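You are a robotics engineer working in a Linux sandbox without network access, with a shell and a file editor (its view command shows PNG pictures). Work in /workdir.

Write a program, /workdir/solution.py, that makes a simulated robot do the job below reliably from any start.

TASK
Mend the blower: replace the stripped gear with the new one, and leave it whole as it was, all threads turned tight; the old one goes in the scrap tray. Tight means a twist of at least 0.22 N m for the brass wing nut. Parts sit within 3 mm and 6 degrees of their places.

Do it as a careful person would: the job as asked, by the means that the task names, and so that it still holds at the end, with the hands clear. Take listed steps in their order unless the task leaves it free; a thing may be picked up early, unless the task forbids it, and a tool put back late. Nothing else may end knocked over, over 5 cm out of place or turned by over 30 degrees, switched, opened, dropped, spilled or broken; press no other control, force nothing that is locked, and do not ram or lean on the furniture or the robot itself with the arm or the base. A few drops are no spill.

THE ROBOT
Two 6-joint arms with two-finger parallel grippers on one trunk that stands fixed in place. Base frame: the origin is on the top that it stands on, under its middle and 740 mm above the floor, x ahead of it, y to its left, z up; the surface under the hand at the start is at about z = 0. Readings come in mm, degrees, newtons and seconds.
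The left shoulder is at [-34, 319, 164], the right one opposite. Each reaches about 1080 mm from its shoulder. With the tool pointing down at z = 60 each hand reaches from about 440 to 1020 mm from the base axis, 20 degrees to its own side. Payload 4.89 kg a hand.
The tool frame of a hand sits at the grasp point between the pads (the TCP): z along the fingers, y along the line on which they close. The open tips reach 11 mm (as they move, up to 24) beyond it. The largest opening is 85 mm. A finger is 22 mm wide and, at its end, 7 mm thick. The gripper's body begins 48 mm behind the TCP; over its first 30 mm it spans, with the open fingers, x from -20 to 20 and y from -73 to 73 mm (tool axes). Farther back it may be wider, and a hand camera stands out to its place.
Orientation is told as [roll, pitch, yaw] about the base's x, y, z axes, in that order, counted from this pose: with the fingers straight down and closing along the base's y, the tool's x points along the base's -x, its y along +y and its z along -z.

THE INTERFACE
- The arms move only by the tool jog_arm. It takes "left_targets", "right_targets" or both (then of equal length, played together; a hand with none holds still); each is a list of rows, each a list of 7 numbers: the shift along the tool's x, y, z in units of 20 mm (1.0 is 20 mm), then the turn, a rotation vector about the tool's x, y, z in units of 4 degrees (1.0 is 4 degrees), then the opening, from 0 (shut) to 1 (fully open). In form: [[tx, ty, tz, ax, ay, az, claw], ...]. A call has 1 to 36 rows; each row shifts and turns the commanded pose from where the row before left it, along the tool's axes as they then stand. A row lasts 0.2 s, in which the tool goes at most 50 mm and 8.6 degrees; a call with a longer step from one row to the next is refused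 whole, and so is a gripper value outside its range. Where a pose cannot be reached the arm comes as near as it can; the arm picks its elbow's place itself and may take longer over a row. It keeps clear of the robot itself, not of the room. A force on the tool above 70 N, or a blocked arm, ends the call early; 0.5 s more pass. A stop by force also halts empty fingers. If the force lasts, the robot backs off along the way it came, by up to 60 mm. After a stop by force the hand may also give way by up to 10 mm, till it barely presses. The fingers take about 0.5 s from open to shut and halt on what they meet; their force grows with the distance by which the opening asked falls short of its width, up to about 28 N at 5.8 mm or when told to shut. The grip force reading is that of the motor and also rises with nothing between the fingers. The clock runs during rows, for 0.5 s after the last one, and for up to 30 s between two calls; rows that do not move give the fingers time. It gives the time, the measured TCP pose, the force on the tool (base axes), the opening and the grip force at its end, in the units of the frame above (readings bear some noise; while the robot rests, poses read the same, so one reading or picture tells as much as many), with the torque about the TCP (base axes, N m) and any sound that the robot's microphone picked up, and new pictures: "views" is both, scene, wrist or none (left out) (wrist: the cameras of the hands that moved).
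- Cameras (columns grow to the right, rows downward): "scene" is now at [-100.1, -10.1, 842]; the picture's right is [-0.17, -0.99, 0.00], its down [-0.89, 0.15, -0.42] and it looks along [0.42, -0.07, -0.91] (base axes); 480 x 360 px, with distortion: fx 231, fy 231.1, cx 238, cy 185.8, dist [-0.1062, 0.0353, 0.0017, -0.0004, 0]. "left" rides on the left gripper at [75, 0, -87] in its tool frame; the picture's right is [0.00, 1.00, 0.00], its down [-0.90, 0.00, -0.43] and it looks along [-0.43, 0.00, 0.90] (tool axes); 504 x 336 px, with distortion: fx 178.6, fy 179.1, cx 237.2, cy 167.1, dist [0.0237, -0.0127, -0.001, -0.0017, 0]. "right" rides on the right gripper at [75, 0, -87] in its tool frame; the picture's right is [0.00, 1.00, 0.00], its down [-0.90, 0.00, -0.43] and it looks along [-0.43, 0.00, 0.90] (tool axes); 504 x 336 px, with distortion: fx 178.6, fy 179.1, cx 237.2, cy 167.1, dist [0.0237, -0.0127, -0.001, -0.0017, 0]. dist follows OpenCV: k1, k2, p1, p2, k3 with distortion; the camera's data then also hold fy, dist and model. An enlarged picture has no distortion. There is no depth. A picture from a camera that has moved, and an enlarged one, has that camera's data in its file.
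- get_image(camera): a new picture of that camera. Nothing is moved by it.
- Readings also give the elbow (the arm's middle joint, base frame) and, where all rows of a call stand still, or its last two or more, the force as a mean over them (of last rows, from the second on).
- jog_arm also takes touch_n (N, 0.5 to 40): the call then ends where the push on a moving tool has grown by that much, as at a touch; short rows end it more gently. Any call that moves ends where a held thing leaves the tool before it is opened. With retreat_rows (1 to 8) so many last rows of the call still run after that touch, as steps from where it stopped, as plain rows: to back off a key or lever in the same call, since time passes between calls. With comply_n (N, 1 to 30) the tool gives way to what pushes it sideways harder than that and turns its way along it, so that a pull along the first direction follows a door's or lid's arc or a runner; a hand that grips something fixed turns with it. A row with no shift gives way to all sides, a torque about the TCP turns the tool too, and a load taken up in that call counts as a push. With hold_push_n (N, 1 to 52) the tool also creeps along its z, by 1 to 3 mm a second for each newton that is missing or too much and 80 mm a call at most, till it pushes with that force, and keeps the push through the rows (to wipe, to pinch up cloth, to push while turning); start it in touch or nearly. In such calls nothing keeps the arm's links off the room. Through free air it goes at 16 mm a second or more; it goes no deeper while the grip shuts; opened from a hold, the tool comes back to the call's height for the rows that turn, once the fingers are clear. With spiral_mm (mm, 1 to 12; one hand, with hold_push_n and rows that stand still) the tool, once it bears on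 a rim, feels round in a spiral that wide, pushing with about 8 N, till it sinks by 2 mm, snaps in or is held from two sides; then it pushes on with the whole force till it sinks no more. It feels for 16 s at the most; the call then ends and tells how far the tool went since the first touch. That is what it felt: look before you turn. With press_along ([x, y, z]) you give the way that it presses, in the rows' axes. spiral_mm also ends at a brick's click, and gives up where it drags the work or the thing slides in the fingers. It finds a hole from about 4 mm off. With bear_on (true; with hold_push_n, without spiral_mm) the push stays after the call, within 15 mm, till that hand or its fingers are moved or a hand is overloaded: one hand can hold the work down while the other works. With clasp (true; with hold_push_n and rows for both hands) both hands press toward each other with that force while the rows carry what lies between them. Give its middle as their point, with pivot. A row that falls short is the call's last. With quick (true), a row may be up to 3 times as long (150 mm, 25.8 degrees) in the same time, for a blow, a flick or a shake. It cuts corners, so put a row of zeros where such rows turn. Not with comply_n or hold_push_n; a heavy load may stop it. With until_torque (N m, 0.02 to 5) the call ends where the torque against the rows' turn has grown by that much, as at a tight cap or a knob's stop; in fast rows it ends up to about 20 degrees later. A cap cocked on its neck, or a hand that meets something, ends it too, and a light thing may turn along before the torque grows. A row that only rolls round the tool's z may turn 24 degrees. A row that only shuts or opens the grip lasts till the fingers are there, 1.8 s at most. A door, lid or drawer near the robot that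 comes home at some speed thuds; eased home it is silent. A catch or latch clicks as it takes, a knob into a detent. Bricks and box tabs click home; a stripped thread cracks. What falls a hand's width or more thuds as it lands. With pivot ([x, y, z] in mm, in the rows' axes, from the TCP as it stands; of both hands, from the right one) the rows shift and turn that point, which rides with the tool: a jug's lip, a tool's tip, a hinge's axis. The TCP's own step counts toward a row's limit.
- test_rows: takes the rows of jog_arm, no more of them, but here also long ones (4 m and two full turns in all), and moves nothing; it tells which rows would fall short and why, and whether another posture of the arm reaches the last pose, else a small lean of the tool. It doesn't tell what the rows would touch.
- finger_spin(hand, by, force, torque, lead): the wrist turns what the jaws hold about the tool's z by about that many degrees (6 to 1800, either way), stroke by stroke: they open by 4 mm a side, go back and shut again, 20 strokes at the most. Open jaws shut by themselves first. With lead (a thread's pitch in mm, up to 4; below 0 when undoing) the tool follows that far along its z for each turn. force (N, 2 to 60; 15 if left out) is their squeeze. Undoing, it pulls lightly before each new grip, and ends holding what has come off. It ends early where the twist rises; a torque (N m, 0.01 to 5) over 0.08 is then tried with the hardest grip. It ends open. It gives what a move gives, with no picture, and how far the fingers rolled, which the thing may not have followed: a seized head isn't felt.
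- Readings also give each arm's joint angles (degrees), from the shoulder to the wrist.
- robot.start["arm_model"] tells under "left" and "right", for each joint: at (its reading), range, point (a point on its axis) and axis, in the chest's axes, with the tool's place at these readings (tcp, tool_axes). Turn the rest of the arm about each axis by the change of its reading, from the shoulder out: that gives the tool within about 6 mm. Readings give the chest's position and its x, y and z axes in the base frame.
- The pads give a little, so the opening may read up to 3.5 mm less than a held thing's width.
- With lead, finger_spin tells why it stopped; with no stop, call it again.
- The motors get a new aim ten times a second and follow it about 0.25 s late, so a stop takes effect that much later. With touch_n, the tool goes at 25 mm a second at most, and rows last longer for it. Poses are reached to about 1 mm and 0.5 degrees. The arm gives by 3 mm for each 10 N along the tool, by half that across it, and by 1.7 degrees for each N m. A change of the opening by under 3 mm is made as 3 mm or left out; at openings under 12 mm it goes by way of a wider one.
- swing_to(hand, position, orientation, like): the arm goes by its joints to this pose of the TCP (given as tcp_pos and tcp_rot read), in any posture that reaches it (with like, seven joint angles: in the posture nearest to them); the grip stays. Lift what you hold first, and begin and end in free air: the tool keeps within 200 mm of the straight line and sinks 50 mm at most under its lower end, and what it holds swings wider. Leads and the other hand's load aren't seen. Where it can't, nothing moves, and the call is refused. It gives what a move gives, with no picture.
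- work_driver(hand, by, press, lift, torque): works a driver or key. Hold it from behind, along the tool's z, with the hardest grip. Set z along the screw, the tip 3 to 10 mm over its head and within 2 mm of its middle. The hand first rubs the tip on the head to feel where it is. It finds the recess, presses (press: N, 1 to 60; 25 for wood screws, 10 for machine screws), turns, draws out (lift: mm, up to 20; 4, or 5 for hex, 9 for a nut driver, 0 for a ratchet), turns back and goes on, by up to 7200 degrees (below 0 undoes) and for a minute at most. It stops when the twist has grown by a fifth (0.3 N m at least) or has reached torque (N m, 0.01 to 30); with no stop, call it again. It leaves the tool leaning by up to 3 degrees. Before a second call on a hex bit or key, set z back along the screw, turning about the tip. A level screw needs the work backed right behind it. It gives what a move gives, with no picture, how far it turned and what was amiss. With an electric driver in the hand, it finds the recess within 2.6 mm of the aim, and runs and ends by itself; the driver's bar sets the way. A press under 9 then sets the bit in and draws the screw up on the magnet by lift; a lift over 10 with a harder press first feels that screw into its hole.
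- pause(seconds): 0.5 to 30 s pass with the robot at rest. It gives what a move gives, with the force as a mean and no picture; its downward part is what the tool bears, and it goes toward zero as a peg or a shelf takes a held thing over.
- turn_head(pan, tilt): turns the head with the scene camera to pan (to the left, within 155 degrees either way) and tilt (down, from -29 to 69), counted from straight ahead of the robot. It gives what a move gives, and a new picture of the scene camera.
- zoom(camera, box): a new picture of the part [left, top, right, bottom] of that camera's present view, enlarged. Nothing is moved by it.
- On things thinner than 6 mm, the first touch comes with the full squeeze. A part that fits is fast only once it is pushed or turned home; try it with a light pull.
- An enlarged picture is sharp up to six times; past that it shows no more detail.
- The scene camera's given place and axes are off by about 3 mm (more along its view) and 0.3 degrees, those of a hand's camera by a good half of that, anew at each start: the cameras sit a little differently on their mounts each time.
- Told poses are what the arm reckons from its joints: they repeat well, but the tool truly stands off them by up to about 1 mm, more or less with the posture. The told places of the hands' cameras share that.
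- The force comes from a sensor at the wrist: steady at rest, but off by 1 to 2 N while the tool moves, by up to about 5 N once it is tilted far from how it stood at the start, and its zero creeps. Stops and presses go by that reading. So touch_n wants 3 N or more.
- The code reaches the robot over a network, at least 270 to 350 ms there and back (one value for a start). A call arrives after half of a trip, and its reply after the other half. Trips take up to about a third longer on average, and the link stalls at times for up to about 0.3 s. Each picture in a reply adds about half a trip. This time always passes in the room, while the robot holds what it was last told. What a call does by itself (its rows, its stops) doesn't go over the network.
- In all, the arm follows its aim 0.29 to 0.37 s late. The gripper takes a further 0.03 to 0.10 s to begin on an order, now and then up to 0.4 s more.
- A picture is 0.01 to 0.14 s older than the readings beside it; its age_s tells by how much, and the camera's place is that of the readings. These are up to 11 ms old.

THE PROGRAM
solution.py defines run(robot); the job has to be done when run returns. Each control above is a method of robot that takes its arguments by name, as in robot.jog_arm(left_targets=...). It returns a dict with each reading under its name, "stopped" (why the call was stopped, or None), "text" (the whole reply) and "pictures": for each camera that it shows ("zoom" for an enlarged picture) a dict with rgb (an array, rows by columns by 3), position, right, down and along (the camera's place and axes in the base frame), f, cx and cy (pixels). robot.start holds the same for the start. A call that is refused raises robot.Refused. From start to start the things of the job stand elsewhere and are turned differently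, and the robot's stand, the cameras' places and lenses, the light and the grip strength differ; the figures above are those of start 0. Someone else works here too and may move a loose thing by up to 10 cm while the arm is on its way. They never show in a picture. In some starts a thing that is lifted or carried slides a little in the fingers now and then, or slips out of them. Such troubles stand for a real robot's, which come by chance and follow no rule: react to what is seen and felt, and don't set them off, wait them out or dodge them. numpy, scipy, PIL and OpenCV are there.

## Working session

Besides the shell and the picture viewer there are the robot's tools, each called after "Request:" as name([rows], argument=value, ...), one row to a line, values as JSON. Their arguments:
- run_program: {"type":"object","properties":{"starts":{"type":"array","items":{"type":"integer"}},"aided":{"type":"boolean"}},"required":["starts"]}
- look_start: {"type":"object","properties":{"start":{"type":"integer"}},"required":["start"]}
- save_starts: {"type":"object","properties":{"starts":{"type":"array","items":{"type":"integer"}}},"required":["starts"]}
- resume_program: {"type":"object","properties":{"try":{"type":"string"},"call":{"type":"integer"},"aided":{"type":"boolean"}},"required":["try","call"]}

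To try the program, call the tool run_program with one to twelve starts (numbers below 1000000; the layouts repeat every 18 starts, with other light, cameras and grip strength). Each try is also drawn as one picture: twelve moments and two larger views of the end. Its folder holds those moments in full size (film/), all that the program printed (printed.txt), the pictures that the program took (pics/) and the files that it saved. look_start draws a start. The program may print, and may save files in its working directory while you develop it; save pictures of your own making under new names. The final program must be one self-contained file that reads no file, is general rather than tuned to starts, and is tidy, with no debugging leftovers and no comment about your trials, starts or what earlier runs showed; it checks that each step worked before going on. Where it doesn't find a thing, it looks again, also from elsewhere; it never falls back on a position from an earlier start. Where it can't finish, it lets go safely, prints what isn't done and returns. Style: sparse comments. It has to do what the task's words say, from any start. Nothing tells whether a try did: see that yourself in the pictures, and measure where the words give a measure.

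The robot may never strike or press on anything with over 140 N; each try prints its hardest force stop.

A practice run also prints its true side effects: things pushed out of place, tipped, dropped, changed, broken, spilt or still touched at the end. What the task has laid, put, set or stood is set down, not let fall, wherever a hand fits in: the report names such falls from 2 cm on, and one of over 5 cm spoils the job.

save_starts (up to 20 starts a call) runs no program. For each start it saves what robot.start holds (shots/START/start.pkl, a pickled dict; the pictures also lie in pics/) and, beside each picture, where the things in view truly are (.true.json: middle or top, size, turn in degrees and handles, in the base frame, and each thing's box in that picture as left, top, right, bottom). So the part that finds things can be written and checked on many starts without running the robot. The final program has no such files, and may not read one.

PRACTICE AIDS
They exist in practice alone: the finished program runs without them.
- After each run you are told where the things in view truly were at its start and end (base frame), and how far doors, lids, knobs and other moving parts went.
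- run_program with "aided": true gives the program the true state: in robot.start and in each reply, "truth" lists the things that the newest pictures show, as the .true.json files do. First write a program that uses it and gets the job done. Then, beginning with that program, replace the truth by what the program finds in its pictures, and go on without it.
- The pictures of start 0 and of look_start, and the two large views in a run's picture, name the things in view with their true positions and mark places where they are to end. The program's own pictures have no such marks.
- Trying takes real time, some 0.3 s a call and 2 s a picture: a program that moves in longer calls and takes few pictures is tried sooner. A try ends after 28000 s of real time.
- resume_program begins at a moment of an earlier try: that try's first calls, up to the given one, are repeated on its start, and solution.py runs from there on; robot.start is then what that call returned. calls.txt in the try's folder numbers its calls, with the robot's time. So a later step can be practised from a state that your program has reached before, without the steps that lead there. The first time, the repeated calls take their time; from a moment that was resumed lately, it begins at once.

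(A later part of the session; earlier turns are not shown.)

```bash
cd /workdir && cat src/e_*.py src/f_*.py
```

```text
# ---------------------------------------------------------------- finding shapes in pictures

class Picture:
    """A picture with its camera. mount is the camera's correction, shared by all its pictures."""

    def __init__(self, data, mount=np.zeros(6), screen=None):
        self.rgb, self.mount, self.screen = data['rgb'], mount, screen
        self.told = frame(*data['position'])
        self.told[:3, :3] = Rotation.from_matrix(np.c_[data['right'], data['down'], data['along']]).as_matrix()
        self.focal = float(data['f']), float(data.get('fy', data['f']))
        self.centre = float(data['cx']), float(data['cy'])
        self.lens = [float(k) for k in data.get('dist', [])]
        self.size = np.array(self.rgb.shape[1::-1])
        log = np.log(self.rgb.astype(np.float32) + 15)
        layers = [log.mean(2), 1.5 * (log[..., 0] - log[..., 1]), 1.2 * (log[..., 2] - log[..., 1])]
        self.layers = cv2.GaussianBlur(np.dstack(layers), (0, 0), 0.9)

    @property
    def eye(self):
        return nudged(self.told, self.mount)

    def project(self, x, y, z):
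        """Column and row of points in the camera's frame."""
        z = np.maximum(z, 1)
        x, y = x / z, y / z
        if any(self.lens):
            k1, k2, p1, p2 = self.lens[:4]
            x, y = np.clip(x, -2, 2), np.clip(y, -2, 2)
            r2 = x * x + y * y
            radial = 1 + k1 * r2 + k2 * r2 * r2
            x, y = x * radial + 2 * p1 * x * y + p2 * (r2 + 2 * x * x), y * radial + p1 * (r2 + 2 * y * y) + 2 * p2 * x * y
        return x * self.focal[0] + self.centre[0], y * self.focal[1] + self.centre[1]

    def pixels(self, points, eye=None):
        return np.stack(self.project(*np.moveaxis(apply(inv(self.eye if eye is None else eye), points), -1, 0)), -1)

    def shows(self, pixels, border=4):
        return np.all((pixels > border) & (pixels < self.size - 1 - border), axis=-1)

    def scale(self, point):
        """Pixels to a millimetre there."""
        return self.focal[0] / max(apply(inv(self.eye), point)[2], 1.0)

    def trace(self, shape, pose, count, screened=True):
        """Points (in the shape's frame) on the edges in sight, with their pixels and the edges' normals."""
        eye = self.eye[:3, 3]
        points, along = shape.seen_from(apply(inv(pose), eye), count)
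        pixels = self.pixels(apply(pose, points))
        tangent = unit(self.pixels(apply(pose, points + 0.1 * along)) - pixels)
        keep = np.ones(len(points), bool)
        if screened:
            keep = self.shows(pixels)
            if self.screen is not None:
                keep &= ~self.screen.hides(apply(pose, points), eye, grown=1.2)
        return points[keep], pixels[keep], tangent[keep] @ [[0, -1], [1, 0]]

    def crossings(self, pixels, normals, reach):
        """Where edges lie along the normals, and how plain they are (0 to 1)."""
        steps = np.arange(-reach - 2, reach + 3)
        line = pixels[:, None] + normals[:, None] * steps[None, :, None]
        profile = 0
        for aside in (-2, 0, 2):
            at = (line + aside * (normals @ [[0, 1], [-1, 0]])[:, None]).astype(np.float32)
            profile = profile + cv2.remap(self.layers, at, None, cv2.INTER_LINEAR, borderMode=cv2.BORDER_REPLICATE)
        slope = np.linalg.norm(profile[:, 2:] - profile[:, :-2], axis=2) / 6
        a, b, c = slope[:, :-2], slope[:, 1:-1], slope[:, 2:]
        peak = (b > a) & (b >= c)
        return steps[2:-2] + peak * 0.5 * (a - c) / np.minimum(a - 2 * b + c, -1e-9), peak * plainness(b)

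    def edge_maps(self, spread):
        """For each of eight directions, how much nearer an edge is than in the surroundings."""
        dx, dy = (cv2.Sobel(self.layers, cv2.CV_32F, *order, ksize=3) / 8 for order in ((1, 0), (0, 1)))
        xx, yy, xy = (dx * dx).sum(2), (dy * dy).sum(2), (dx * dy).sum(2)
        angle, slope = 0.5 * np.arctan2(2 * xy, xx - yy), np.sqrt(xx + yy)
        u, v = np.meshgrid(*(np.arange(n, dtype=np.float32) for n in self.size))
        edge = plainness(slope)
        for side in (-1, 1):
            edge *= slope >= cv2.remap(slope, u + side * np.cos(angle), v + side * np.sin(angle), cv2.INTER_LINEAR)
        maps = []
        for k in range(8):
            one = (edge * np.cos(angle - k * np.pi / 8) ** 12).astype(np.float32)
            near = np.minimum(cv2.GaussianBlur(one, (0, 0), spread) * 2.5 * spread, 1)
            maps.append(near - 0.7 * cv2.GaussianBlur(near, (0, 0), 3 * spread + 4))
        maps = np.array(maps)
        maps[:, [0, -1]] = 0
        return maps


def plainness(slope):
    return slope ** 2 / (slope ** 2 + 0.015 ** 2) * np.minimum(1, (slope / 0.06) ** 0.3)


def evidence(picture, shape, pose):
    """The share of the shape's edges that the picture shows at this pose, beyond what chance gives."""
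    _, pixels, normals = picture.trace(shape, pose, 400)
    if len(pixels) < 40:
        return 0.0
    slack = max(1.0, 0.3 * picture.scale(apply(pose, shape.corners.mean(0))))
    offsets, weights = picture.crossings(pixels, normals, int(9 * slack))
    hits = [(weights * np.exp(-0.5 * (offsets / slack - k) ** 2)).max(1).mean() for k in (0, -7, -4, 4, 7)]
    return float(hits[0] - np.mean(hits[1:]))


def fit(views, pose, doubt, start=2.0, about=np.eye(4), mount_doubt=None):
    """Lay the shapes' edges onto those in the pictures; views are pairs of a picture and a shape.

    doubt: how far (3 mm, 3 degrees) the pose may be off, along the axes of about (in the shape's frame).
    start: how far (mm) the edges may be off at first. With mount_doubt the camera's mount is found too.
    """
    spread = np.r_[doubt, mount_doubt if mount_doubt is not None else []]
    mount, first = views[0][0].mount, views[0][0].mount.copy()
    prior, x = np.diag(1 / spread ** 2), np.zeros(len(spread))

    def placed(values):
        return nudged(pose @ about, values[:6]) @ inv(about)

    def project(picture, points, values):
        eye = nudged(picture.told, first + values[6:]) if mount_doubt is not None else None
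        return picture.pixels(apply(placed(values), points), eye)

    scale = np.mean([p.scale(apply(pose, s.corners.mean(0))) for p, s in views])
    last = max(1.1, 0.22 * scale)
    for slack in np.r_[np.geomspace(np.clip(start * scale, 2 * last, 14), last, 7), last]:
        slopes, offsets, weights = [], [], []
        for picture, shape in views:
            points, pixels, normals = picture.trace(shape, placed(x), 450)
            if len(points) < 10:
                continue
            moved = [project(picture, points, x + 0.01 * e) - pixels for e in np.eye(len(x))]
            slopes.append(np.sum(np.array(moved) * normals, 2).T / 0.01)
            offset, weight = picture.crossings(pixels, normals, int(3 * slack) + 1)
            offsets.append(offset)
            weights.append(weight)
        if not slopes:
            break
        J, offsets, weights = np.vstack(slopes), np.vstack(offsets), np.vstack(weights)
        step = np.zeros(len(x))
        for _ in range(6):
            share = weights * np.exp(-0.5 * ((offsets - (J @ step)[:, None]) / slack) ** 2)
            total = share.sum(1)
            aim = (share * offsets).sum(1) / np.maximum(total, 1e-9)
            JW = J.T * (total / (total + 0.15) * np.minimum(share.max(1) + 0.2, 1)) / (4 * slack ** 2)
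            step = np.linalg.solve(JW @ J + prior, JW @ aim - prior @ x)
        x = x + step
        if mount_doubt is not None:
            mount[:] = first + x[6:]
    return placed(x)


ON_TABLE = np.array([8, 8, 0.3, 0.1, 0.1, 10])


def grid(centre, reach, step):
    axis = np.arange(-int(reach / step), int(reach / step) + 1) * step
    spots = np.stack(np.meshgrid(axis, axis), -1).reshape(-1, 2)
    return spots[np.linalg.norm(spots, axis=1) <= reach + 1e-6] + np.asarray(centre)[:2]


def matches(picture, maps, shape, attitude, shifts):
    """How well the shape's edges lie on those of the maps, for each shift of it."""
    centre = shifts.mean(0)
    points, _, normals = picture.trace(shape, frame(*centre) @ attitude, 120, screened=False)
    if not len(points):
        return np.zeros(len(shifts))
    seen = inv(picture.eye)
    local = np.float32(apply(seen @ attitude, points).T)[:, None] + np.float32(seen[:3, :3] @ shifts.T)[..., None]
    u, v = picture.project(*local)
    turn = np.round(np.arctan2(normals[:, 1], normals[:, 0]) / np.pi * 8) % 8
    height = maps.shape[1]
    row = np.clip(v, 0, height - 1) + np.float32(turn * height)
    return cv2.remap(maps.reshape(8 * height, -1), u, row, cv2.INTER_NEAREST).mean(1)


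def search(picture, shape, spots, step, yaws, rest=np.eye(4), tries=4):
    """The pose on the table that the picture bears out best, and its evidence."""
    middle = np.r_[spots.mean(0), shape.corners[:, 2].mean()]
    maps = picture.edge_maps(max(1.2, 0.6 * step * picture.scale(middle)))
    shifts = np.c_[spots, np.zeros(len(spots))]
    patch = np.unique(np.round((spots - middle[:2]) / 90), axis=0, return_inverse=True)[1].ravel()
    scores = np.zeros((len(yaws), len(spots)))
    for (i, yaw), k in itertools.product(enumerate(yaws), range(patch.max() + 1)):
        scores[i, patch == k] = matches(picture, maps, shape, frame(yaw=yaw) @ rest, shifts[patch == k])
    found = []
    for _ in range(tries):
        i, k = np.unravel_index(scores.argmax(), scores.shape)
        pose = fit([(picture, shape)], frame(*spots[k], 0, yaws[i]) @ rest, ON_TABLE, 0.7 * step, about=inv(rest))
        found.append((evidence(picture, shape, pose), pose))
        alike = np.abs(wrap(np.asarray(yaws) - yaws[i])) < 15
        scores[np.ix_(alike, np.linalg.norm(spots - spots[k], axis=1) < 2.5 * step)] = -1
    return max(found, key=lambda f: f[0])[::-1]


def search_freely(pictures, shape, turns, shifts, step):
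    """Like search, in several pictures at once, for a shape that may lie in any of those attitudes."""
    maps = [picture.edge_maps(max(1.2, 0.6 * step * picture.scale(shifts.mean(0)))) for picture in pictures]
    leads = []
    for attitude in turns:
        above = shifts[shifts[:, 2] + apply(attitude, shape.corners)[:, 2].min() > -2 * step]
        if len(above):
            scores = sum(matches(picture, one, shape, attitude, above) for picture, one in zip(pictures, maps))
            leads.append((scores.max(), frame(*above[scores.argmax()]) @ attitude))
    views, about = [(picture, shape) for picture in pictures], frame(*shape.corners.mean(0))
    found = []
    for _, pose in sorted(leads, key=lambda lead: -lead[0])[:24]:
        for start in (step, step / 2):
            pose = fit(views, pose, [5, 5, 5, 10, 10, 10], start, about)
        sunk = apply(pose, shape.corners)[:, 2].min() < -5
        found.append((0.0 if sunk else np.mean([evidence(picture, shape, pose) for picture in pictures]), pose))
    print('    ranks', np.round([f[0] for f in found], 2))  #dbg
    return max(found, key=lambda f: f[0])[::-1]


# ---------------------------------------------------------------- the table

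CELL = 4.0
CELLS = np.stack(np.meshgrid(np.arange(-260, 900, CELL), np.arange(-860, 860, CELL), indexing='ij'), -1)
MIDDLE = (np.abs(CELLS[..., 0] - 250) < 180) & (np.abs(CELLS[..., 1]) < 480)


def disc(radius):
    return cv2.getStructuringElement(cv2.MORPH_ELLIPSE, (2 * int(radius / CELL) + 1,) * 2)


def cell_of(points):
    index = np.round((np.asarray(points)[..., :2] - CELLS[0, 0]) / CELL).astype(int)
    return tuple(np.moveaxis(np.clip(index, 0, np.array(CELLS.shape[:2]) - 1), -1, 0))


def tints(picture, z):
    """The picture laid over the table's cells, as masks for the colours that matter."""
    pixels = picture.pixels(np.dstack([CELLS, np.full(CELLS.shape[:2], z)]))
    rgb = cv2.remap(cv2.GaussianBlur(picture.rgb.astype(np.float32), (0, 0), 0.7), pixels.astype(np.float32), None,
                    cv2.INTER_LINEAR)
    seen = picture.shows(pixels, 1)
    red, green, blue = np.log(cv2.GaussianBlur(rgb, (0, 0), 0.8) + 3).transpose(2, 0, 1)
    # Sun and shade change the warmth of a colour, but hardly its leaning to green.
    warmth, greenness = red - blue, green - 0.52 * red - 0.48 * blue
    usual = seen & MIDDLE if np.sum(seen & MIDDLE) > 500 else seen
    shade = np.percentile(warmth[usual], 25)
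    greenness -= np.median(greenness[usual])
    warmer, bluer, redder = (layer - cv2.GaussianBlur(layer, (0, 0), 10) for layer in (warmth, blue, red - green))
    glare = (rgb.max(2) > 240) & (green - blue > 0.02)
    return {'seen': seen,
            'table': seen & ((cv2.GaussianBlur(greenness, (0, 0), 1.3) > -0.02) & (warmth > -0.2) | glare),
            'green': seen & (greenness > 0.012) & (red - green < shade / 2 - 0.11) & (warmth > -0.22),
            'red': seen & (greenness < -0.18) & (warmth > 0.2),
            'brown': seen & (greenness > -0.13) & (warmer > 0.07) & (redder > 0.05) & (bluer < -0.02),
            'gold': seen & (greenness > -0.07) & (warmth > shade + 0.1) & (warmer > 0.12) & (bluer < -0.08)}


def patches(mask, least):
    """The cells of each patch with at least that area (mm2), the largest first."""
    count, labels, stats, _ = cv2.connectedComponentsWithStats(cv2.morphologyEx(np.uint8(mask), cv2.MORPH_CLOSE, disc(8)))
    areas = stats[:, cv2.CC_STAT_AREA] * CELL ** 2
    return [labels == k for k in sorted(range(1, count), key=lambda k: -areas[k]) if areas[k] >= least]


class Table:
    """How far inside the table's edges each cell lies, and how far from anything that isn't bare table."""

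    def __init__(self, picture, balls):
        masks = tints(picture, 0)
        top = patches(cv2.morphologyEx(np.uint8(masks['table'] | masks['red']), cv2.MORPH_OPEN, disc(26)), 0)[0]
        for hole in patches(~top, 0):
            top |= hole & (hole.sum() * CELL ** 2 < 30000)
        eye, hidden = picture.eye[:3, 3], np.uint8(~masks['seen'])
        for *centre, radius in balls[balls[:, 2] < 450]:
            grown = eye[2] / (eye[2] - centre[2])
            cv2.circle(hidden, [int(k) for k in cell_of(eye + (centre - eye) * grown)[::-1]],
                       int(radius * grown / CELL), 1, -1)
        votes = np.where(top, 1, np.where(hidden, -0.02, -0.3))[::3, ::3]
        middle, size, turn = cv2.minAreaRect(np.float32(CELLS[top]))
        box = np.r_[middle, np.divide(size, 2), 10 * turn]
        for soft in (60, 15):
            box = minimize(lambda b: -np.sum(votes * np.tanh(self.depth(CELLS[::3, ::3], b) / soft)), box).x
        self.box = box  #dbg
        self.within = self.depth(CELLS, box)
        self.bare = np.minimum(self.within, cv2.distanceTransform(np.uint8(top), cv2.DIST_L2, 5) * CELL)

    @staticmethod
    def depth(cells, box):
        """How far inside the box (middle, half sizes, turn in tenths of a degree) the cells lie."""
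        return np.min(box[2:4] - np.abs((cells - box[:2]) @ frame(yaw=box[4] / 10)[:2, :2]), axis=-1)

    def room(self, balls):
        """Beyond the table's edges, things may stand as high as the leaflet."""
        aside = self.within[cell_of(balls)] - balls[:, 3] + 20
        return float(np.maximum(aside, balls[:, 2] - balls[:, 3] - 275).min())


# ---------------------------------------------------------------- talking to the robot

class Stuck(Exception):
    """A step can't be done as planned."""


class Link:
    """Makes the robot's calls and keeps the newest readings."""

    def __init__(self, robot):
        self.robot, self.readings = robot, robot.start

    def __call__(self, control, **arguments):
        try:
            reply = getattr(self.robot, control)(**arguments)
        except self.robot.Refused as refusal:
            raise Stuck(f'{control} was refused: {refusal}')
        if 'left_tcp_pos' in reply:
            self.readings = reply
        return reply

    def zoom(self, camera, whole, points, margin, screen=None):
        """An enlarged picture of the points, given the camera's whole view."""
        pixels = whole.pixels(points)
        pad = margin * whole.scale(np.mean(points, axis=0))
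        low, high = np.clip(pixels.min(0) - pad, 0, whole.size), np.clip(pixels.max(0) + pad, 0, whole.size)
        size = whole.size * np.clip(np.max((high - low) / whole.size), 1 / 6, 0.8)
        corner = np.clip((low + high - size) / 2, 0, whole.size - size)
        reply = self('zoom', camera=camera, box=[int(v) for v in (*corner, *(corner + size))])
        return Picture(reply['pictures']['zoom'], whole.mount, screen)


class Arm(Linkage):
    PARK = np.array([45.0, 100, 763, 0, 0, 0])

    def __init__(self, name, link):
        start = link.readings
        super().__init__(np.add(start['arm_model'][name]['point'][0], start['chest position']))
        self.name, self.link = name, link
        self.opening = 85.0
        self.held, self.hold, self.idle_twist = None, None, 0.0
        self.camera = Picture(start['pictures'][name], np.zeros(6))
        self.bracket = inv(self.at) @ self.camera.told
        self.calibrated = False

    def reading(self, what):
        return np.array(self.link.readings[f'{self.name}_{what}'], float)

    @property
    def at(self):
        return frame(*self.reading('tcp_pos'), *self.reading('tcp_rot')[::-1]) @ FLIP

    @property
    def gap(self):
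        return float(self.reading('finger_gap'))

    @property
    def load(self):
        return carried(self.hold, self.held.balls) if self.held else NO_LOAD

    @property
    def state(self):
        """What the hand is like on its way: the gap, the load and the part held."""
        return self.gap if self.held else max(self.gap, self.opening), self.load, self.held

    def fold(self):
        """Draw the hand up over the shoulder, which stays as it is."""
        swing = float(self.reading('joint angles')[0])
        T = self.pose([swing, *self.PARK[1:]]) @ FLIP
        self.link('swing_to', hand=self.name, position=T[:3, 3].tolist(), orientation=[0, 0, yaw_of(T)],
                  like=[swing, -20, 0, 42, 22, 90, 0])

    def row(self, step=np.zeros(6)):
        return [*(float(v) for v in np.asarray(step) / [20, 20, 20, 4, 4, 4]), self.opening / 85]

    def steps(self, way, pace, turn=8.0):
        """Poses along a way (of polar places), at most pace mm and turn degrees apart."""
        poses = [self.pose(way[0])]
        for a, b in zip(way, way[1:]):
            probe = [self.pose(a + (b - a) * t) for t in np.linspace(0, 1, 9)]
            moves = np.array([step_between(p, q) for p, q in zip(probe, probe[1:])])
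            longest = np.linalg.norm(moves.reshape(-1, 2, 3), axis=2).max(0) * 8
            count = int(np.ceil(max(longest[0] / pace, longest[1] / turn) - 1e-3))
            poses += [self.pose(a + (b - a) * (k + 1) / count) for k in range(count)]
        return poses

    def rows(self, way, pace, turn=8.0):
        poses = self.steps(way, pace, turn)
        return [self.row(step_between(a, b)) for a, b in zip(poses, poses[1:])] or [self.row()]

    def jog(self, rows, **options):
        """Run the rows; tells why they stopped early, if they did."""
        stopped = None
        while rows and not stopped:
            stopped = self.link('jog_arm', **{f'{self.name}_targets': rows[:36]}, **options)['stopped']
            rows = rows[36:]
        if self.held and self.opening == 0 and self.gap < 3:
            raise Stuck(f'the {self.held.name} has slipped out')
        return stopped

    def can(self, way):
        for pace in (60, 120, 240):
            rows = self.rows(way, pace, pace / 4)
            if len(rows) <= 36:
                return 'fall short' not in self.link('test_rows', **{f'{self.name}_targets': rows})['text']
        return False

    def follow(self, way, pace, turn=8.0):
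        for _ in range(2):
            stopped = self.jog(self.rows(way, pace, turn) + [self.row()])
            off = norm(step_between(self.at, self.pose(way[-1]))[:3])
            if stopped or off > 25:
                break
            if off < 5:
                return
            way = [self.polar(self.at), way[-1]]
        raise Stuck(f'the {self.name} hand did not arrive: {stopped or "it fell short"}')

    def move(self, goal, pace=15.0):
        self.follow([self.polar(self.at), self.polar(goal)], pace, 6.0)

    def settle(self, goal):
        for _ in range(2):
            off = step_between(self.at, goal)
            if max(norm(off[:3]), norm(off[3:])) > 0.75:
                self.move(goal, pace=5)

    def creep(self, by, touch, gently=12.0, way=UP):
        """Go that far along the way, the last stretch gently; tells whether the hand met something."""
        ahead = way @ self.at[:3, :3] * np.sign(by)
        rows, slow = [], min(abs(by), gently)
        for length, pace in ((abs(by) - slow, 5), (slow, 2)):
            count = int(np.ceil(length / pace))
            rows += [self.row(np.r_[ahead * length / count, 0, 0, 0]) for _ in range(count)]
        return bool(self.jog(rows + [self.row()], touch_n=touch))

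    def grip(self, opening):
        self.opening = opening
        self.jog([self.row()])

    def rest(self):
        """The force on the tool, standing still."""
        self.jog([self.row()] * 2)
        return self.reading('ft_force')

    def look(self, points, margin, screen):
        self.camera.told = self.at @ self.bracket
        screen.add(gripper_shape(self.gap), self.at, drawn=False)
        return self.link.zoom(self.name, self.camera, points, margin, screen)
```

```bash
cd /workdir && cat src/g_*.py src/h_*.py
```

```text
# ---------------------------------------------------------------- keeping clear

class Space:
    """Finds poses and ways that keep an arm clear of the robot and of the things on the table."""

    def __init__(self, arms, things):
        self.arms, self.things, self.table = arms, things, None
        self.parked = {}

    def other(self, arm):
        return self.arms[arm is self.arms[0]]

    def note_parked(self, arm):
        self.parked[arm] = np.vstack([arm.links(arm.polar(arm.at)), arm.foot, carried(arm.at, HAND),
                                      carried(arm.at, finger_balls(85))])

    def rooms(self, arm, polar, gap, load, skipped=None, touched=()):
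        """What is left of the margins: four on the robot, one for each thing, and the table's last."""
        rooms = np.full(len(self.things) + 5, 1000.0)
        links = arm.links(polar)
        if links is None:
            return -rooms
        T = arm.pose(polar)
        hand, fingers, load = (carried(T, balls) for balls in (HAND, finger_balls(gap), load))
        body, own = np.vstack([links, hand, fingers, load]), np.vstack([links[:10], arm.foot])
        floor = min((balls[:, 2] - balls[:, 3]).min() for balls in (links, hand))
        rooms[:4] = (min(room_between(hand, own) - 32, room_between(links[-7:], arm.foot) - 32, floor - 5),
                     room_between(np.vstack([fingers, load]), own) - 20,
                     room_between(body, MAST) - 15, room_between(body, self.parked[self.other(arm)]) - 25)
        for k, thing in enumerate(self.things, 4):
            if thing.pose is None or thing is skipped:
                continue
            if thing not in touched:
                rooms[k] = thing.distances(body).min() - 5
            elif thing.distances(np.vstack([links, hand])).min() < 0:
                rooms[k] = -1
        if self.table:
            rooms[-1] = self.table.room(np.vstack([links[-5:], hand, fingers, load]))
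        return rooms

    def strain(self, arm, T, gap, load=NO_LOAD, skipped=None, touched=()):
        """How ill the pose suits the arm; infinite where it can't be taken."""
        polar = arm.polar(T)
        rooms = self.rooms(arm, polar, gap, load, skipped, touched)
        if rooms[:-1].min() < 0:
            return np.inf
        stretched = arm.links(polar + [0, 25, 0, 0, 0, 0]) is None
        return np.clip(30 - rooms, 0, 60).sum() / 2 + 40 * stretched + (polar[5] / 45) ** 2

    def vantage(self, arm, point, height, roll=0.0):
        """A pose at that height from which the hand's camera sees the point, or None."""
        best, found = np.inf, None
        for spot in sorted(grid(point, 200, 50), key=lambda s: norm(s - point[:2])):
            polar = arm.polar(frame(*spot, height) @ FLIP)
            for turned in (0, 30, -30, 60, -60):
                cost = norm(spot - point[:2]) / 2 + abs(turned) / 2
                if cost < best:
                    T = arm.pose([*polar[:5], roll + turned])
                    cost += self.strain(arm, T, arm.gap if arm.held else 85, arm.load, arm.held)
                    if cost < best and self.passable(arm, arm.at, T, arm.state):
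                        best, found = cost, T
        return found

    @staticmethod
    def ways(arm, start, goal):
        def lifted(polar, z, out=None):
            polar = np.array([polar[0], out or polar[1], max(polar[2], z + TOOL - arm.base[2]), *polar[3:]])
            while arm.links(polar) is None and polar[1] > 400:
                polar[1] -= 20
            return polar

        yield [start, goal]
        for z in (130, 180, 240, 330, 430):
            yield [start, lifted(start, z), lifted(goal, z), goal]
        for z, out in [*itertools.product((130, 240, 330, 430), (420, 600, 320)), (560, 250), (685, 100)]:
            rise = min(z, 330)
            yield [start, lifted(start, rise), lifted(start, z, out), lifted(goal, z, out), lifted(goal, rise), goal]
        for z, (first, last) in itertools.product((180, 240, 330, 430), ((0, 0.7), (0.3, 1), (0.3, 0.7))):
            yield [start, *(lifted(start + (goal - start) * share, z) for share in (first, last)), goal]

    def routes(self, arm, start, goal, state):
        """Ways between polar places that keep clear, those with ample room first."""
        first, last = self.rooms(arm, start, *state), self.rooms(arm, goal, *state)
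        least = np.minimum(0, np.minimum(first, last) - 1)
        ample = np.r_[[4] * 4, [22] * len(self.things), 0]
        narrow = []
        for way in self.ways(arm, start, goal) if last[0] > -1000 else ():
            places, run = [start], [0.0]
            for a, b in zip(way, way[1:]):
                length = norm((b - a) * [np.radians(max(a[1], b[1]) + 100), 1, 1, 3, 3, 1.5])
                count = int(np.ceil(length / 20))
                places += [a + (b - a) * (k + 1) / count for k in range(count)]
                run += [run[-1] + length * (k + 1) / count for k in range(count)]
            lack = 0.0
            for place, gone in zip(places, run):
                rooms = self.rooms(arm, place, *state)
                if np.any(rooms[:-1] < least[:-1]) or rooms[0] <= -1000:
                    break
                wanted = np.minimum(ample, np.minimum(first + 0.3 * gone, last + 0.3 * (run[-1] - gone)))
                lack = max(lack, (wanted - rooms)[:-1].max(), (wanted[-1] - rooms[-1] - 20) / 4)
            else:
                if lack < 3:
                    yield way
                else:
                    narrow.append((lack + run[-1] / 300, way))
        yield from (way for _, way in sorted(narrow, key=lambda item: item[0]))

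    def passable(self, arm, start, goal, state):
        return next(self.routes(arm, arm.polar(start), arm.polar(goal), state), None) is not None

    def go(self, arm, goal, pace=30.0):
        """Move to the pose along a clear way."""
        for way in itertools.islice(self.routes(arm, arm.polar(arm.at), arm.polar(goal), arm.state), 6):
            if arm.can(way):
                print('  go', arm.name, np.round(goal[:3, 3]), np.round(way[-1]), len(way), round(max(w[2] for w in way) - 78))  #dbg
                return arm.follow(way, pace)
            print('  refused way', [np.round(w) for w in way])  #dbg
        raise Stuck(f'no clear way for the {arm.name} arm')

    def park(self, arm):
        start = arm.polar(arm.at)
        for swing in (arm.PARK[0], (arm.PARK[0] + start[0]) / 2, start[0]):
            goal = np.r_[swing, arm.PARK[1:]]
            if norm(goal - start) < 12:
                break
            if self.passable(arm, arm.at, arm.pose(goal), arm.state):
                self.go(arm, arm.pose(goal), pace=45)
                break
        else:
            raise Stuck(f'no clear way to park the {arm.name} arm')
        self.note_parked(arm)

    def free_spots(self, arm, part, shared):
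        """Places on the table to lay the part's middle, the roomiest first. Shared ones suit both arms."""
        cells = CELLS[::5, ::5].reshape(-1, 2)
        points = np.c_[cells, np.full(len(cells), 10.0), np.zeros(len(cells))]
        free = [thing.distances(points) for thing in self.things if thing.pose is not None and thing is not part]
        free = np.min([*free, self.table.bare[cell_of(cells)] - 15], axis=0) - part.radius
        score = np.minimum(free, 75) - 0.04 * np.linalg.norm(cells - arm.at[:2, 3], axis=1)
        for one in self.arms:
            away = np.linalg.norm(cells - one.base[:2], axis=1)
            score -= np.maximum(0, np.maximum(480 - away, away - 780)) * (0.6 if one is arm or shared else 0.05)
        score -= 0.5 * np.maximum(0, 120 - cells[:, 0])
        score[free < min(10, 70 - part.radius)] = -np.inf
        while score.max() > -np.inf:
            spot = cells[score.argmax()]
            yield spot
            score[np.linalg.norm(cells - spot, axis=1) < 50] = -np.inf


# ---------------------------------------------------------------- knowing where things are

LIKELY, SURE = 0.19, 0.32


class Gone(Stuck):
    """A thing isn't where it was last seen."""

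    def __init__(self, thing):
        super().__init__(f'the {thing.name} is not where it was')
        self.thing = thing


class Bench:
    """The robot at its table, and what it has seen there."""

    def __init__(self, robot):
        self.link = Link(robot)
        self.arms = [Arm(name, self.link) for name in ('left', 'right')]
        self.arm = None
        self.old, self.new = make_gear('stripped gear', 'brown', 0.35), make_gear('new gear', 'gold', 0.5)
        self.cover, self.nut, self.crank = make_cover(), make_nut(), make_crank()
        self.tray, self.leaflet = make_tray(), make_leaflet()
        self.blower = Blower({self.old: self.old.seat, self.cover: self.cover.seat, self.nut: frame(z=NUT_DOWN),
                              self.crank: self.crank.seat @ frame(pitch=3)})
        self.parts = [self.new, self.old, self.cover, self.nut, self.crank]
        self.things = [self.blower, self.tray, self.leaflet, *self.parts]
        self.space = Space(self.arms, self.things)

    @property
    def held(self):
        return self.arm and self.arm.held

    def place(self, thing, pose):
        thing.pose = pose
        self.blower.update()

    def use(self, arm):
        """Only one arm works at a time; the other is parked."""
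        if self.arm and self.arm is not arm:
            self.space.park(self.arm)
        self.arm = arm

    def standing(self, but):
        """The things that stand by themselves."""
        return [thing for thing in self.things
                if thing.pose is not None and thing not in (but, self.held) and thing not in self.blower.parts]

    def screen(self, thing):
        """What may hide the thing."""
        shape = Shape()
        if self.held is not thing and thing not in self.blower.parts:
            for other in self.standing(thing):
                shape.add(self.blower.rough if other is self.blower else other.shape, other.pose, drawn=False)
            if self.held:
                shape.add(self.held.shape, self.arm.at @ self.arm.hold, drawn=False)
        return shape

    def look(self, thing, pose, margin):
        return self.arm.look(apply(pose, thing.shape.corners), margin, self.screen(thing))

    def overview(self, pan=0):
        self.use(None)
        return Picture(self.link('turn_head', pan=pan, tilt=66)['pictures']['scene'], np.zeros(6))

    def survey(self):
        for arm in self.arms:
            arm.fold()
            self.space.note_parked(arm)
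        self.find(self.blower)
        for arm in self.arms:
            self.space.park(arm)
        whole = self.overview()
        self.space.table = Table(whole, np.vstack([*self.space.parked.values(), MAST]))
        self.find_leaflet(whole)
        for thing in (self.tray, self.new):
            self.find(thing)

    def find_leaflet(self, whole):
        """The leaflet is in the arms' way; it stands where the picture is busiest with print."""
        spots = CELLS[::3, ::3][self.space.table.within[::3, ::3] > 130]
        face = np.array([[z / 2, y, z] for z in np.linspace(25, 240, 6) for y in np.linspace(-185, 185, 9)])
        best = LIKELY
        for pan in (0, -25, 25):
            view = self.overview(pan) if pan else whole
            busy = cv2.blur(np.float32(cv2.cornerMinEigenVal(view.layers[..., 0], 5, 3) > 0.018 ** 2), (9, 9))
            faces = (apply(frame(yaw=yaw), face) + np.c_[spots, np.zeros(len(spots))][:, None] for yaw in range(-90, 91, 10))
            share = np.max([cv2.remap(busy, np.float32(view.pixels(f)), None, cv2.INTER_LINEAR).mean(1) for f in faces], 0)
            pose, score = search(view, self.leaflet.shape, spots[share >= 0.87 * share.max()], 12, range(-90, 91, 5), tries=8)
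            print('leaflet', np.round(pose[:2, 3]), round(yaw_of(pose)), round(score, 2))  #dbg
            if score > best:
                best, self.leaflet.pose = score, pose
            if best > SURE:
                return

    def tiles(self):
        """Places that cover the table between them."""
        on = self.space.table.within > -20 if self.space.table else MIDDLE
        return sorted(CELLS[::45, ::45][on[::45, ::45]], key=lambda cell: norm(cell - [300, 0]))

    def hover(self, centre, height, roll=0.0):
        """Bring a hand's camera over the place; tells whether that could be done."""
        for arm in [self.arm] if self.held else sorted(self.arms, key=lambda arm: arm is not self.arm):
            arm.opening = 0 if arm.held else 85
            pose = self.space.vantage(arm, centre, height, roll)
            if pose is not None:
                self.use(arm)
                self.space.go(arm, pose)
                return True
        return False

    def from_above(self, centre):
        """A hand camera's whole view from over the place, or None."""
        if not self.hover(centre, 290):
            return None
        return Picture(self.link('get_image', camera=self.arm.name)['pictures'][self.arm.name], self.arm.camera.mount)

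    def lookouts(self, thing):
        """Whole views in which to look for the thing, each with places to comb."""
        if thing.pose is not None:
            last = apply(thing.pose, thing.middle)[:2]
            yield self.from_above(last), [last]
        if not self.held:
            whole = self.overview()
            yield whole, []
            if self.space.table and thing is not self.blower:
                behind = self.blower.pose[:2, 3] + 110 * unit(self.blower.pose[:2, 3] - whole.eye[:2, 3])
                yield self.from_above(behind), [behind]
            yield self.overview(), self.tiles()
            for pan in (30, -30):
                yield self.overview(pan), []
        for tile in self.tiles() if self.space.table else ():
            yield self.from_above(tile), [tile]

    def find(self, thing):
        """Look for the thing on the table, from one place after another."""
        shape = self.blower.rough if thing is self.blower else thing.shape
        step = 8 if thing is self.blower else 4 if thing.radius > 50 else 3
        yaws = np.arange(0, thing.period, 5 if thing.period < 90 else 8)
        for view, places in self.lookouts(thing):
            if view is None:
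                continue
            leads = [(place, 128, SURE) for place in places]
            if thing.colour:
                mask = tints(view, thing.middle[2])[thing.colour] & self.vacant(thing, CELLS)
                leads[:0] = [(CELLS[patch].mean(0), 15 + 0.6 * thing.radius, LIKELY)
                             for patch in patches(mask, thing.radius ** 2 / 6)[:3]]
            for centre, reach, enough in leads:
                spots = grid(centre, reach + norm(thing.middle[:2]), step)
                spots = spots[self.vacant(thing, spots)]
                if not len(spots):
                    continue
                area = np.vstack([ring(reach + thing.radius, z, *centre, n=8) for z in (0, thing.middle[2])])
                if self.arm:
                    picture = self.arm.look(area, 0, self.screen(thing))
                else:
                    picture = self.link.zoom('scene', view, area, 0, self.screen(thing))
                pose, score = search(picture, shape, spots, step, yaws, thing.rest)
                print('find', thing.name, self.arm and self.arm.name, np.round(centre), round(reach), '->', np.round(pose[:2, 3]), round(yaw_of(pose)), round(score, 2))  #dbg
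                if score > enough:
                    return self.place(thing, pose)
        raise Stuck(f'the {thing.name} is nowhere to be seen')

    def vacant(self, thing, spots):
        """Which of the spots are on the table and not taken by something else."""
        flat = spots.reshape(-1, 2)
        free = np.ones(len(flat), bool)
        if self.space.table:
            free &= self.space.table.within[cell_of(flat)] > 0
        for other in self.standing(thing):
            if (thing, other) != (self.tray, self.old):
                free &= other.distances(np.c_[flat, np.full(len(flat), 10.0), np.zeros(len(flat))]) > 3
        return free.reshape(spots.shape[:-1])

    def sight_lines(self, view, part):
        """Lines (a point on the table and the camera's place) along which the view shows the part's colour."""
        known = Shape()
        for thing in [*self.standing(part), *self.blower.parts]:
            if thing is not self.tray and (thing is not self.blower or part is self.cover):
                known.add(self.blower.rough if thing is self.blower else thing.shape, thing.pose, drawn=False)
        eye = view.eye[:3, 3]
        mask = tints(view, 0)[part.colour] & (self.space.table.within > -40)
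        mask[mask] = ~known.hides(np.c_[CELLS[mask], np.zeros(mask.sum())], eye, grown=6)
        feet = [np.r_[CELLS[patch].mean(0), 0] for patch in patches(mask, part.spread ** 2 / 2.5)[:4]]
        return [(foot, eye) for foot in sorted(feet, key=lambda foot: norm(foot - part.pose[:3, 3]))]

    def inspect(self, part, foot, eye):
        """Look from two sides for the part, lying anyhow along that line. Gives its pose and the evidence."""
        step = max(3, part.spread / 7)
        line = foot + np.outer(np.arange(5, 150, 1.5 * step), (eye - foot) / eye[2])
        line = line[(line[:, 2] < 60) | (self.blower.distances(np.c_[line, np.zeros(len(line))]) < 60)]
        reach = part.spread + np.linalg.norm(part.shape.corners - part.sites[0], axis=1).max()
        area = np.vstack([ring(reach, z, x, y, n=8) for x, y, z in line[[0, -1]]])
        pictures = []
        for roll in (-80, 80):
            if self.hover(line.mean(0), line[-1, 2] + 50 + 0.6 * reach, roll):
                pictures.append(self.arm.look(area, 0, self.screen(part)))
        if not pictures:
            return part.pose, 0.0
        shifts = np.array([[*spot, point[2]] for point in line for spot in grid(point, part.spread, step)])
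        return search_freely(pictures, part.shape, [T @ frame(*-part.sites[0]) for T in part.tumbles], shifts, step)

    def find_part(self, part):
        """Look for a part that has fallen or was moved; it may lie in any attitude, on the table or on other things."""
        self.blower.parts.pop(part, None)
        self.blower.update()
        last = np.r_[apply(part.pose, part.sites[0])[:2], 0]
        best, found, tried = 0.0, None, []
        for count, (view, _) in enumerate(self.lookouts(part)):
            for foot, eye in [*(self.sight_lines(view, part) if view else ()), (last, last + 1000 * UP)]:
                if best < 0.55 * part.clarity and all(norm(foot - other) > part.spread for other in tried):
                    tried.append(foot)
                    pose, score = self.inspect(part, foot, eye)
                    print('inspect', part.name, np.round(foot), '->', np.round(apply(pose, part.middle)), 'tilt', round(tilt_of(pose)), round(score, 2))  #dbg
                    if score > best:
                        best, found = score, pose
            if best > max(0.55 - 0.07 * count, 0.33) * part.clarity:
                return self.file(part, found)
        raise Stuck(f'the {part.name} is nowhere to be seen')

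    def file(self, part, pose):
        """Note whether the part sits on the blower, stands free on the table or lies astray."""
        local, flat = inv(self.blower.pose) @ pose, pose @ inv(part.rest)
        off = step_between(part.seat, local)
        seated = (norm(off[:2]) < 2.5 and (-10 if part is self.nut else -3) < off[2] < 3 and tilt_of(local) < 6
                  and (part.period < 360 or abs(off[5]) < 10))
        free = min(other.distances(carried(pose, part.balls)).min() for other in self.standing(part)) > 0
        stands = free and abs(flat[2, 3]) < 4 and tilt_of(flat) < 7
        part.astray = not (seated or stands)
        print('file', part.name, 'seated', seated, 'stands', stands, 'free', free, np.round(off))  #dbg
        if seated:
            self.blower.parts[part] = frame(*part.seat[:2, 3], local[2, 3] if part is self.nut else part.seat[2, 3], yaw_of(local))
        self.place(part, frame(*flat[:2, 3], 0, yaw_of(flat)) @ part.rest if stands else pose)

    def sight(self, thing, reach=0):
        """Measure the thing with the working hand's camera; it may be off by reach. Gives the picture."""
        picture = self.look(thing, thing.pose, reach + 8)
        pose = thing.pose
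        if reach:
            step = 1.5 + thing.radius / 80
            yaws = yaw_of(pose) + np.array([0, -5, 5, -10, 10][:3 if thing.radius > 70 else 5])
            pose, _ = search(picture, thing.shape, grid(pose[:2, 3], reach, step), step, yaws, thing.rest)
        pose = fit([(picture, thing.shape)], pose, [3, 3, 0.3, 0.15, 0.15, 4], about=inv(thing.rest))
        score = evidence(picture, thing.shape, pose)
        print('  sight', thing.name, step_between(thing.pose, pose), round(score, 2))  #dbg
        if score < LIKELY:
            raise Gone(thing)
        self.place(thing, pose)
        return picture

    def calibrate(self, thing):
        """Find how the hand's camera sits on its mount, from views of the thing at several rolls."""
        arm, pictures, seen = self.arm, [], []
        top = max(thing.shape.corners[:, 2].max(), 60)
        arm.opening = 85
        for roll, above in ((-100, 45), (0, 95), (100, 45)):
            pose = self.space.vantage(arm, apply(thing.pose, thing.shape.corners.mean(0)), top + above, roll)
            if pose is not None:
                self.space.go(arm, pose)
                pictures.append(self.sight(thing, 25))
                seen.append(thing.pose[:2, 3])
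        if len(pictures) > 1:
            slopes = np.vstack([np.c_[np.eye(2), -picture.told[:2, :3]] for picture in pictures])
            prior = np.c_[np.zeros((3, 2)), 0.1 * np.eye(3)]
            found = np.linalg.lstsq(np.vstack([slopes, prior]), np.r_[np.ravel(seen), np.zeros(3)], rcond=None)[0]
            mount = arm.camera.mount
            mount[:3] += found[2:]
            pose = frame(*(found[:2] - seen[-1])) @ thing.pose
            for start in (3.0, 1.0):
                pose = fit([(picture, thing.shape) for picture in pictures], pose, [3, 3, 0.1, 0.1, 0.1, 3], start,
                           inv(thing.rest), mount_doubt=[3, 3, 3, 0.25, 0.25, 0.25])
            print('mount', arm.name, arm.camera.mount, [round(evidence(p, thing.shape, pose), 2) for p in pictures], pose[:3, 3], round(yaw_of(pose), 2), round(tilt_of(pose), 2))  #dbg
            if min(evidence(picture, thing.shape, pose) for picture in pictures) < LIKELY or norm(mount[:3]) > 10:
                mount[:] = 0
                raise Gone(thing)
            self.place(thing, pose)
            arm.calibrated = True

    def sight_on_blower(self, part, turned=0):
        """Measure a part that sits on the blower and may be turned by that much. Gives its pose there."""
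        pose = part.pose
        picture = self.look(part, pose, 12)
        if turned:
            yaws = yaw_of(pose) + np.arange(-turned, turned + 1, 120 / part.radius)
            rests = [inv(frame(*pose[:2, 3], 0, yaw_of(pose))) @ pose]
            if part is self.nut:
                rests = [frame(z=self.blower.pose[2, 3] + z) for z in np.linspace(NUT_DOWN, part.seat[2, 3], 5)]
            found = [search(picture, part.shape, grid(pose[:2, 3], 1, 1), 1.5, yaws, rest, tries=2) for rest in rests]
            pose = max(found, key=lambda one: one[1])[0]
        pose = fit([(picture, part.shape)], pose, [0.5, 0.5, 3, 1.5, 1.5, 4])
        score = evidence(picture, part.shape, pose)
        print('  on blower', part.name, step_between(self.blower.pose @ part.seat, pose), round(score, 2))  #dbg
        if score < LIKELY:
            raise Gone(part)
        self.blower.parts[part] = inv(self.blower.pose) @ pose
        self.blower.update()
        return self.blower.parts[part]

    def sight_held(self):
        """Measure how the part sits in the fingers, where it may have slid or swung."""
        arm, part = self.arm, self.held
        picture = self.look(part, arm.at @ arm.hold, 12)
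        tool = picture.told @ inv(arm.bracket)
        best, hold = -1.0, arm.hold
        for x, z, swing in itertools.product((0, -5, 5), (0, 5, -5), (0, -8, 8)):
            pose = nudged(tool, [x, 0, z, 0, swing, 0]) @ arm.hold
            for start in (3.0, 1.5):
                pose = fit([(picture, part.shape)], pose, [2, 0.4, 2, 0.5, 3, 1.5], start, inv(arm.hold))
            score = evidence(picture, part.shape, pose)
            if score > best:
                best, hold = score, inv(tool) @ pose
            if best > 0.85 * part.clarity:
                break
        print('  held', part.name, step_between(np.eye(4), hold @ inv(arm.hold)), round(best, 2), x, z, swing, arm.gap)  #dbg
        if best < LIKELY or abs(arm.gap - part.width) > 3:
            raise Stuck(f'the {part.name} has slid in the fingers')
        arm.hold = hold
```

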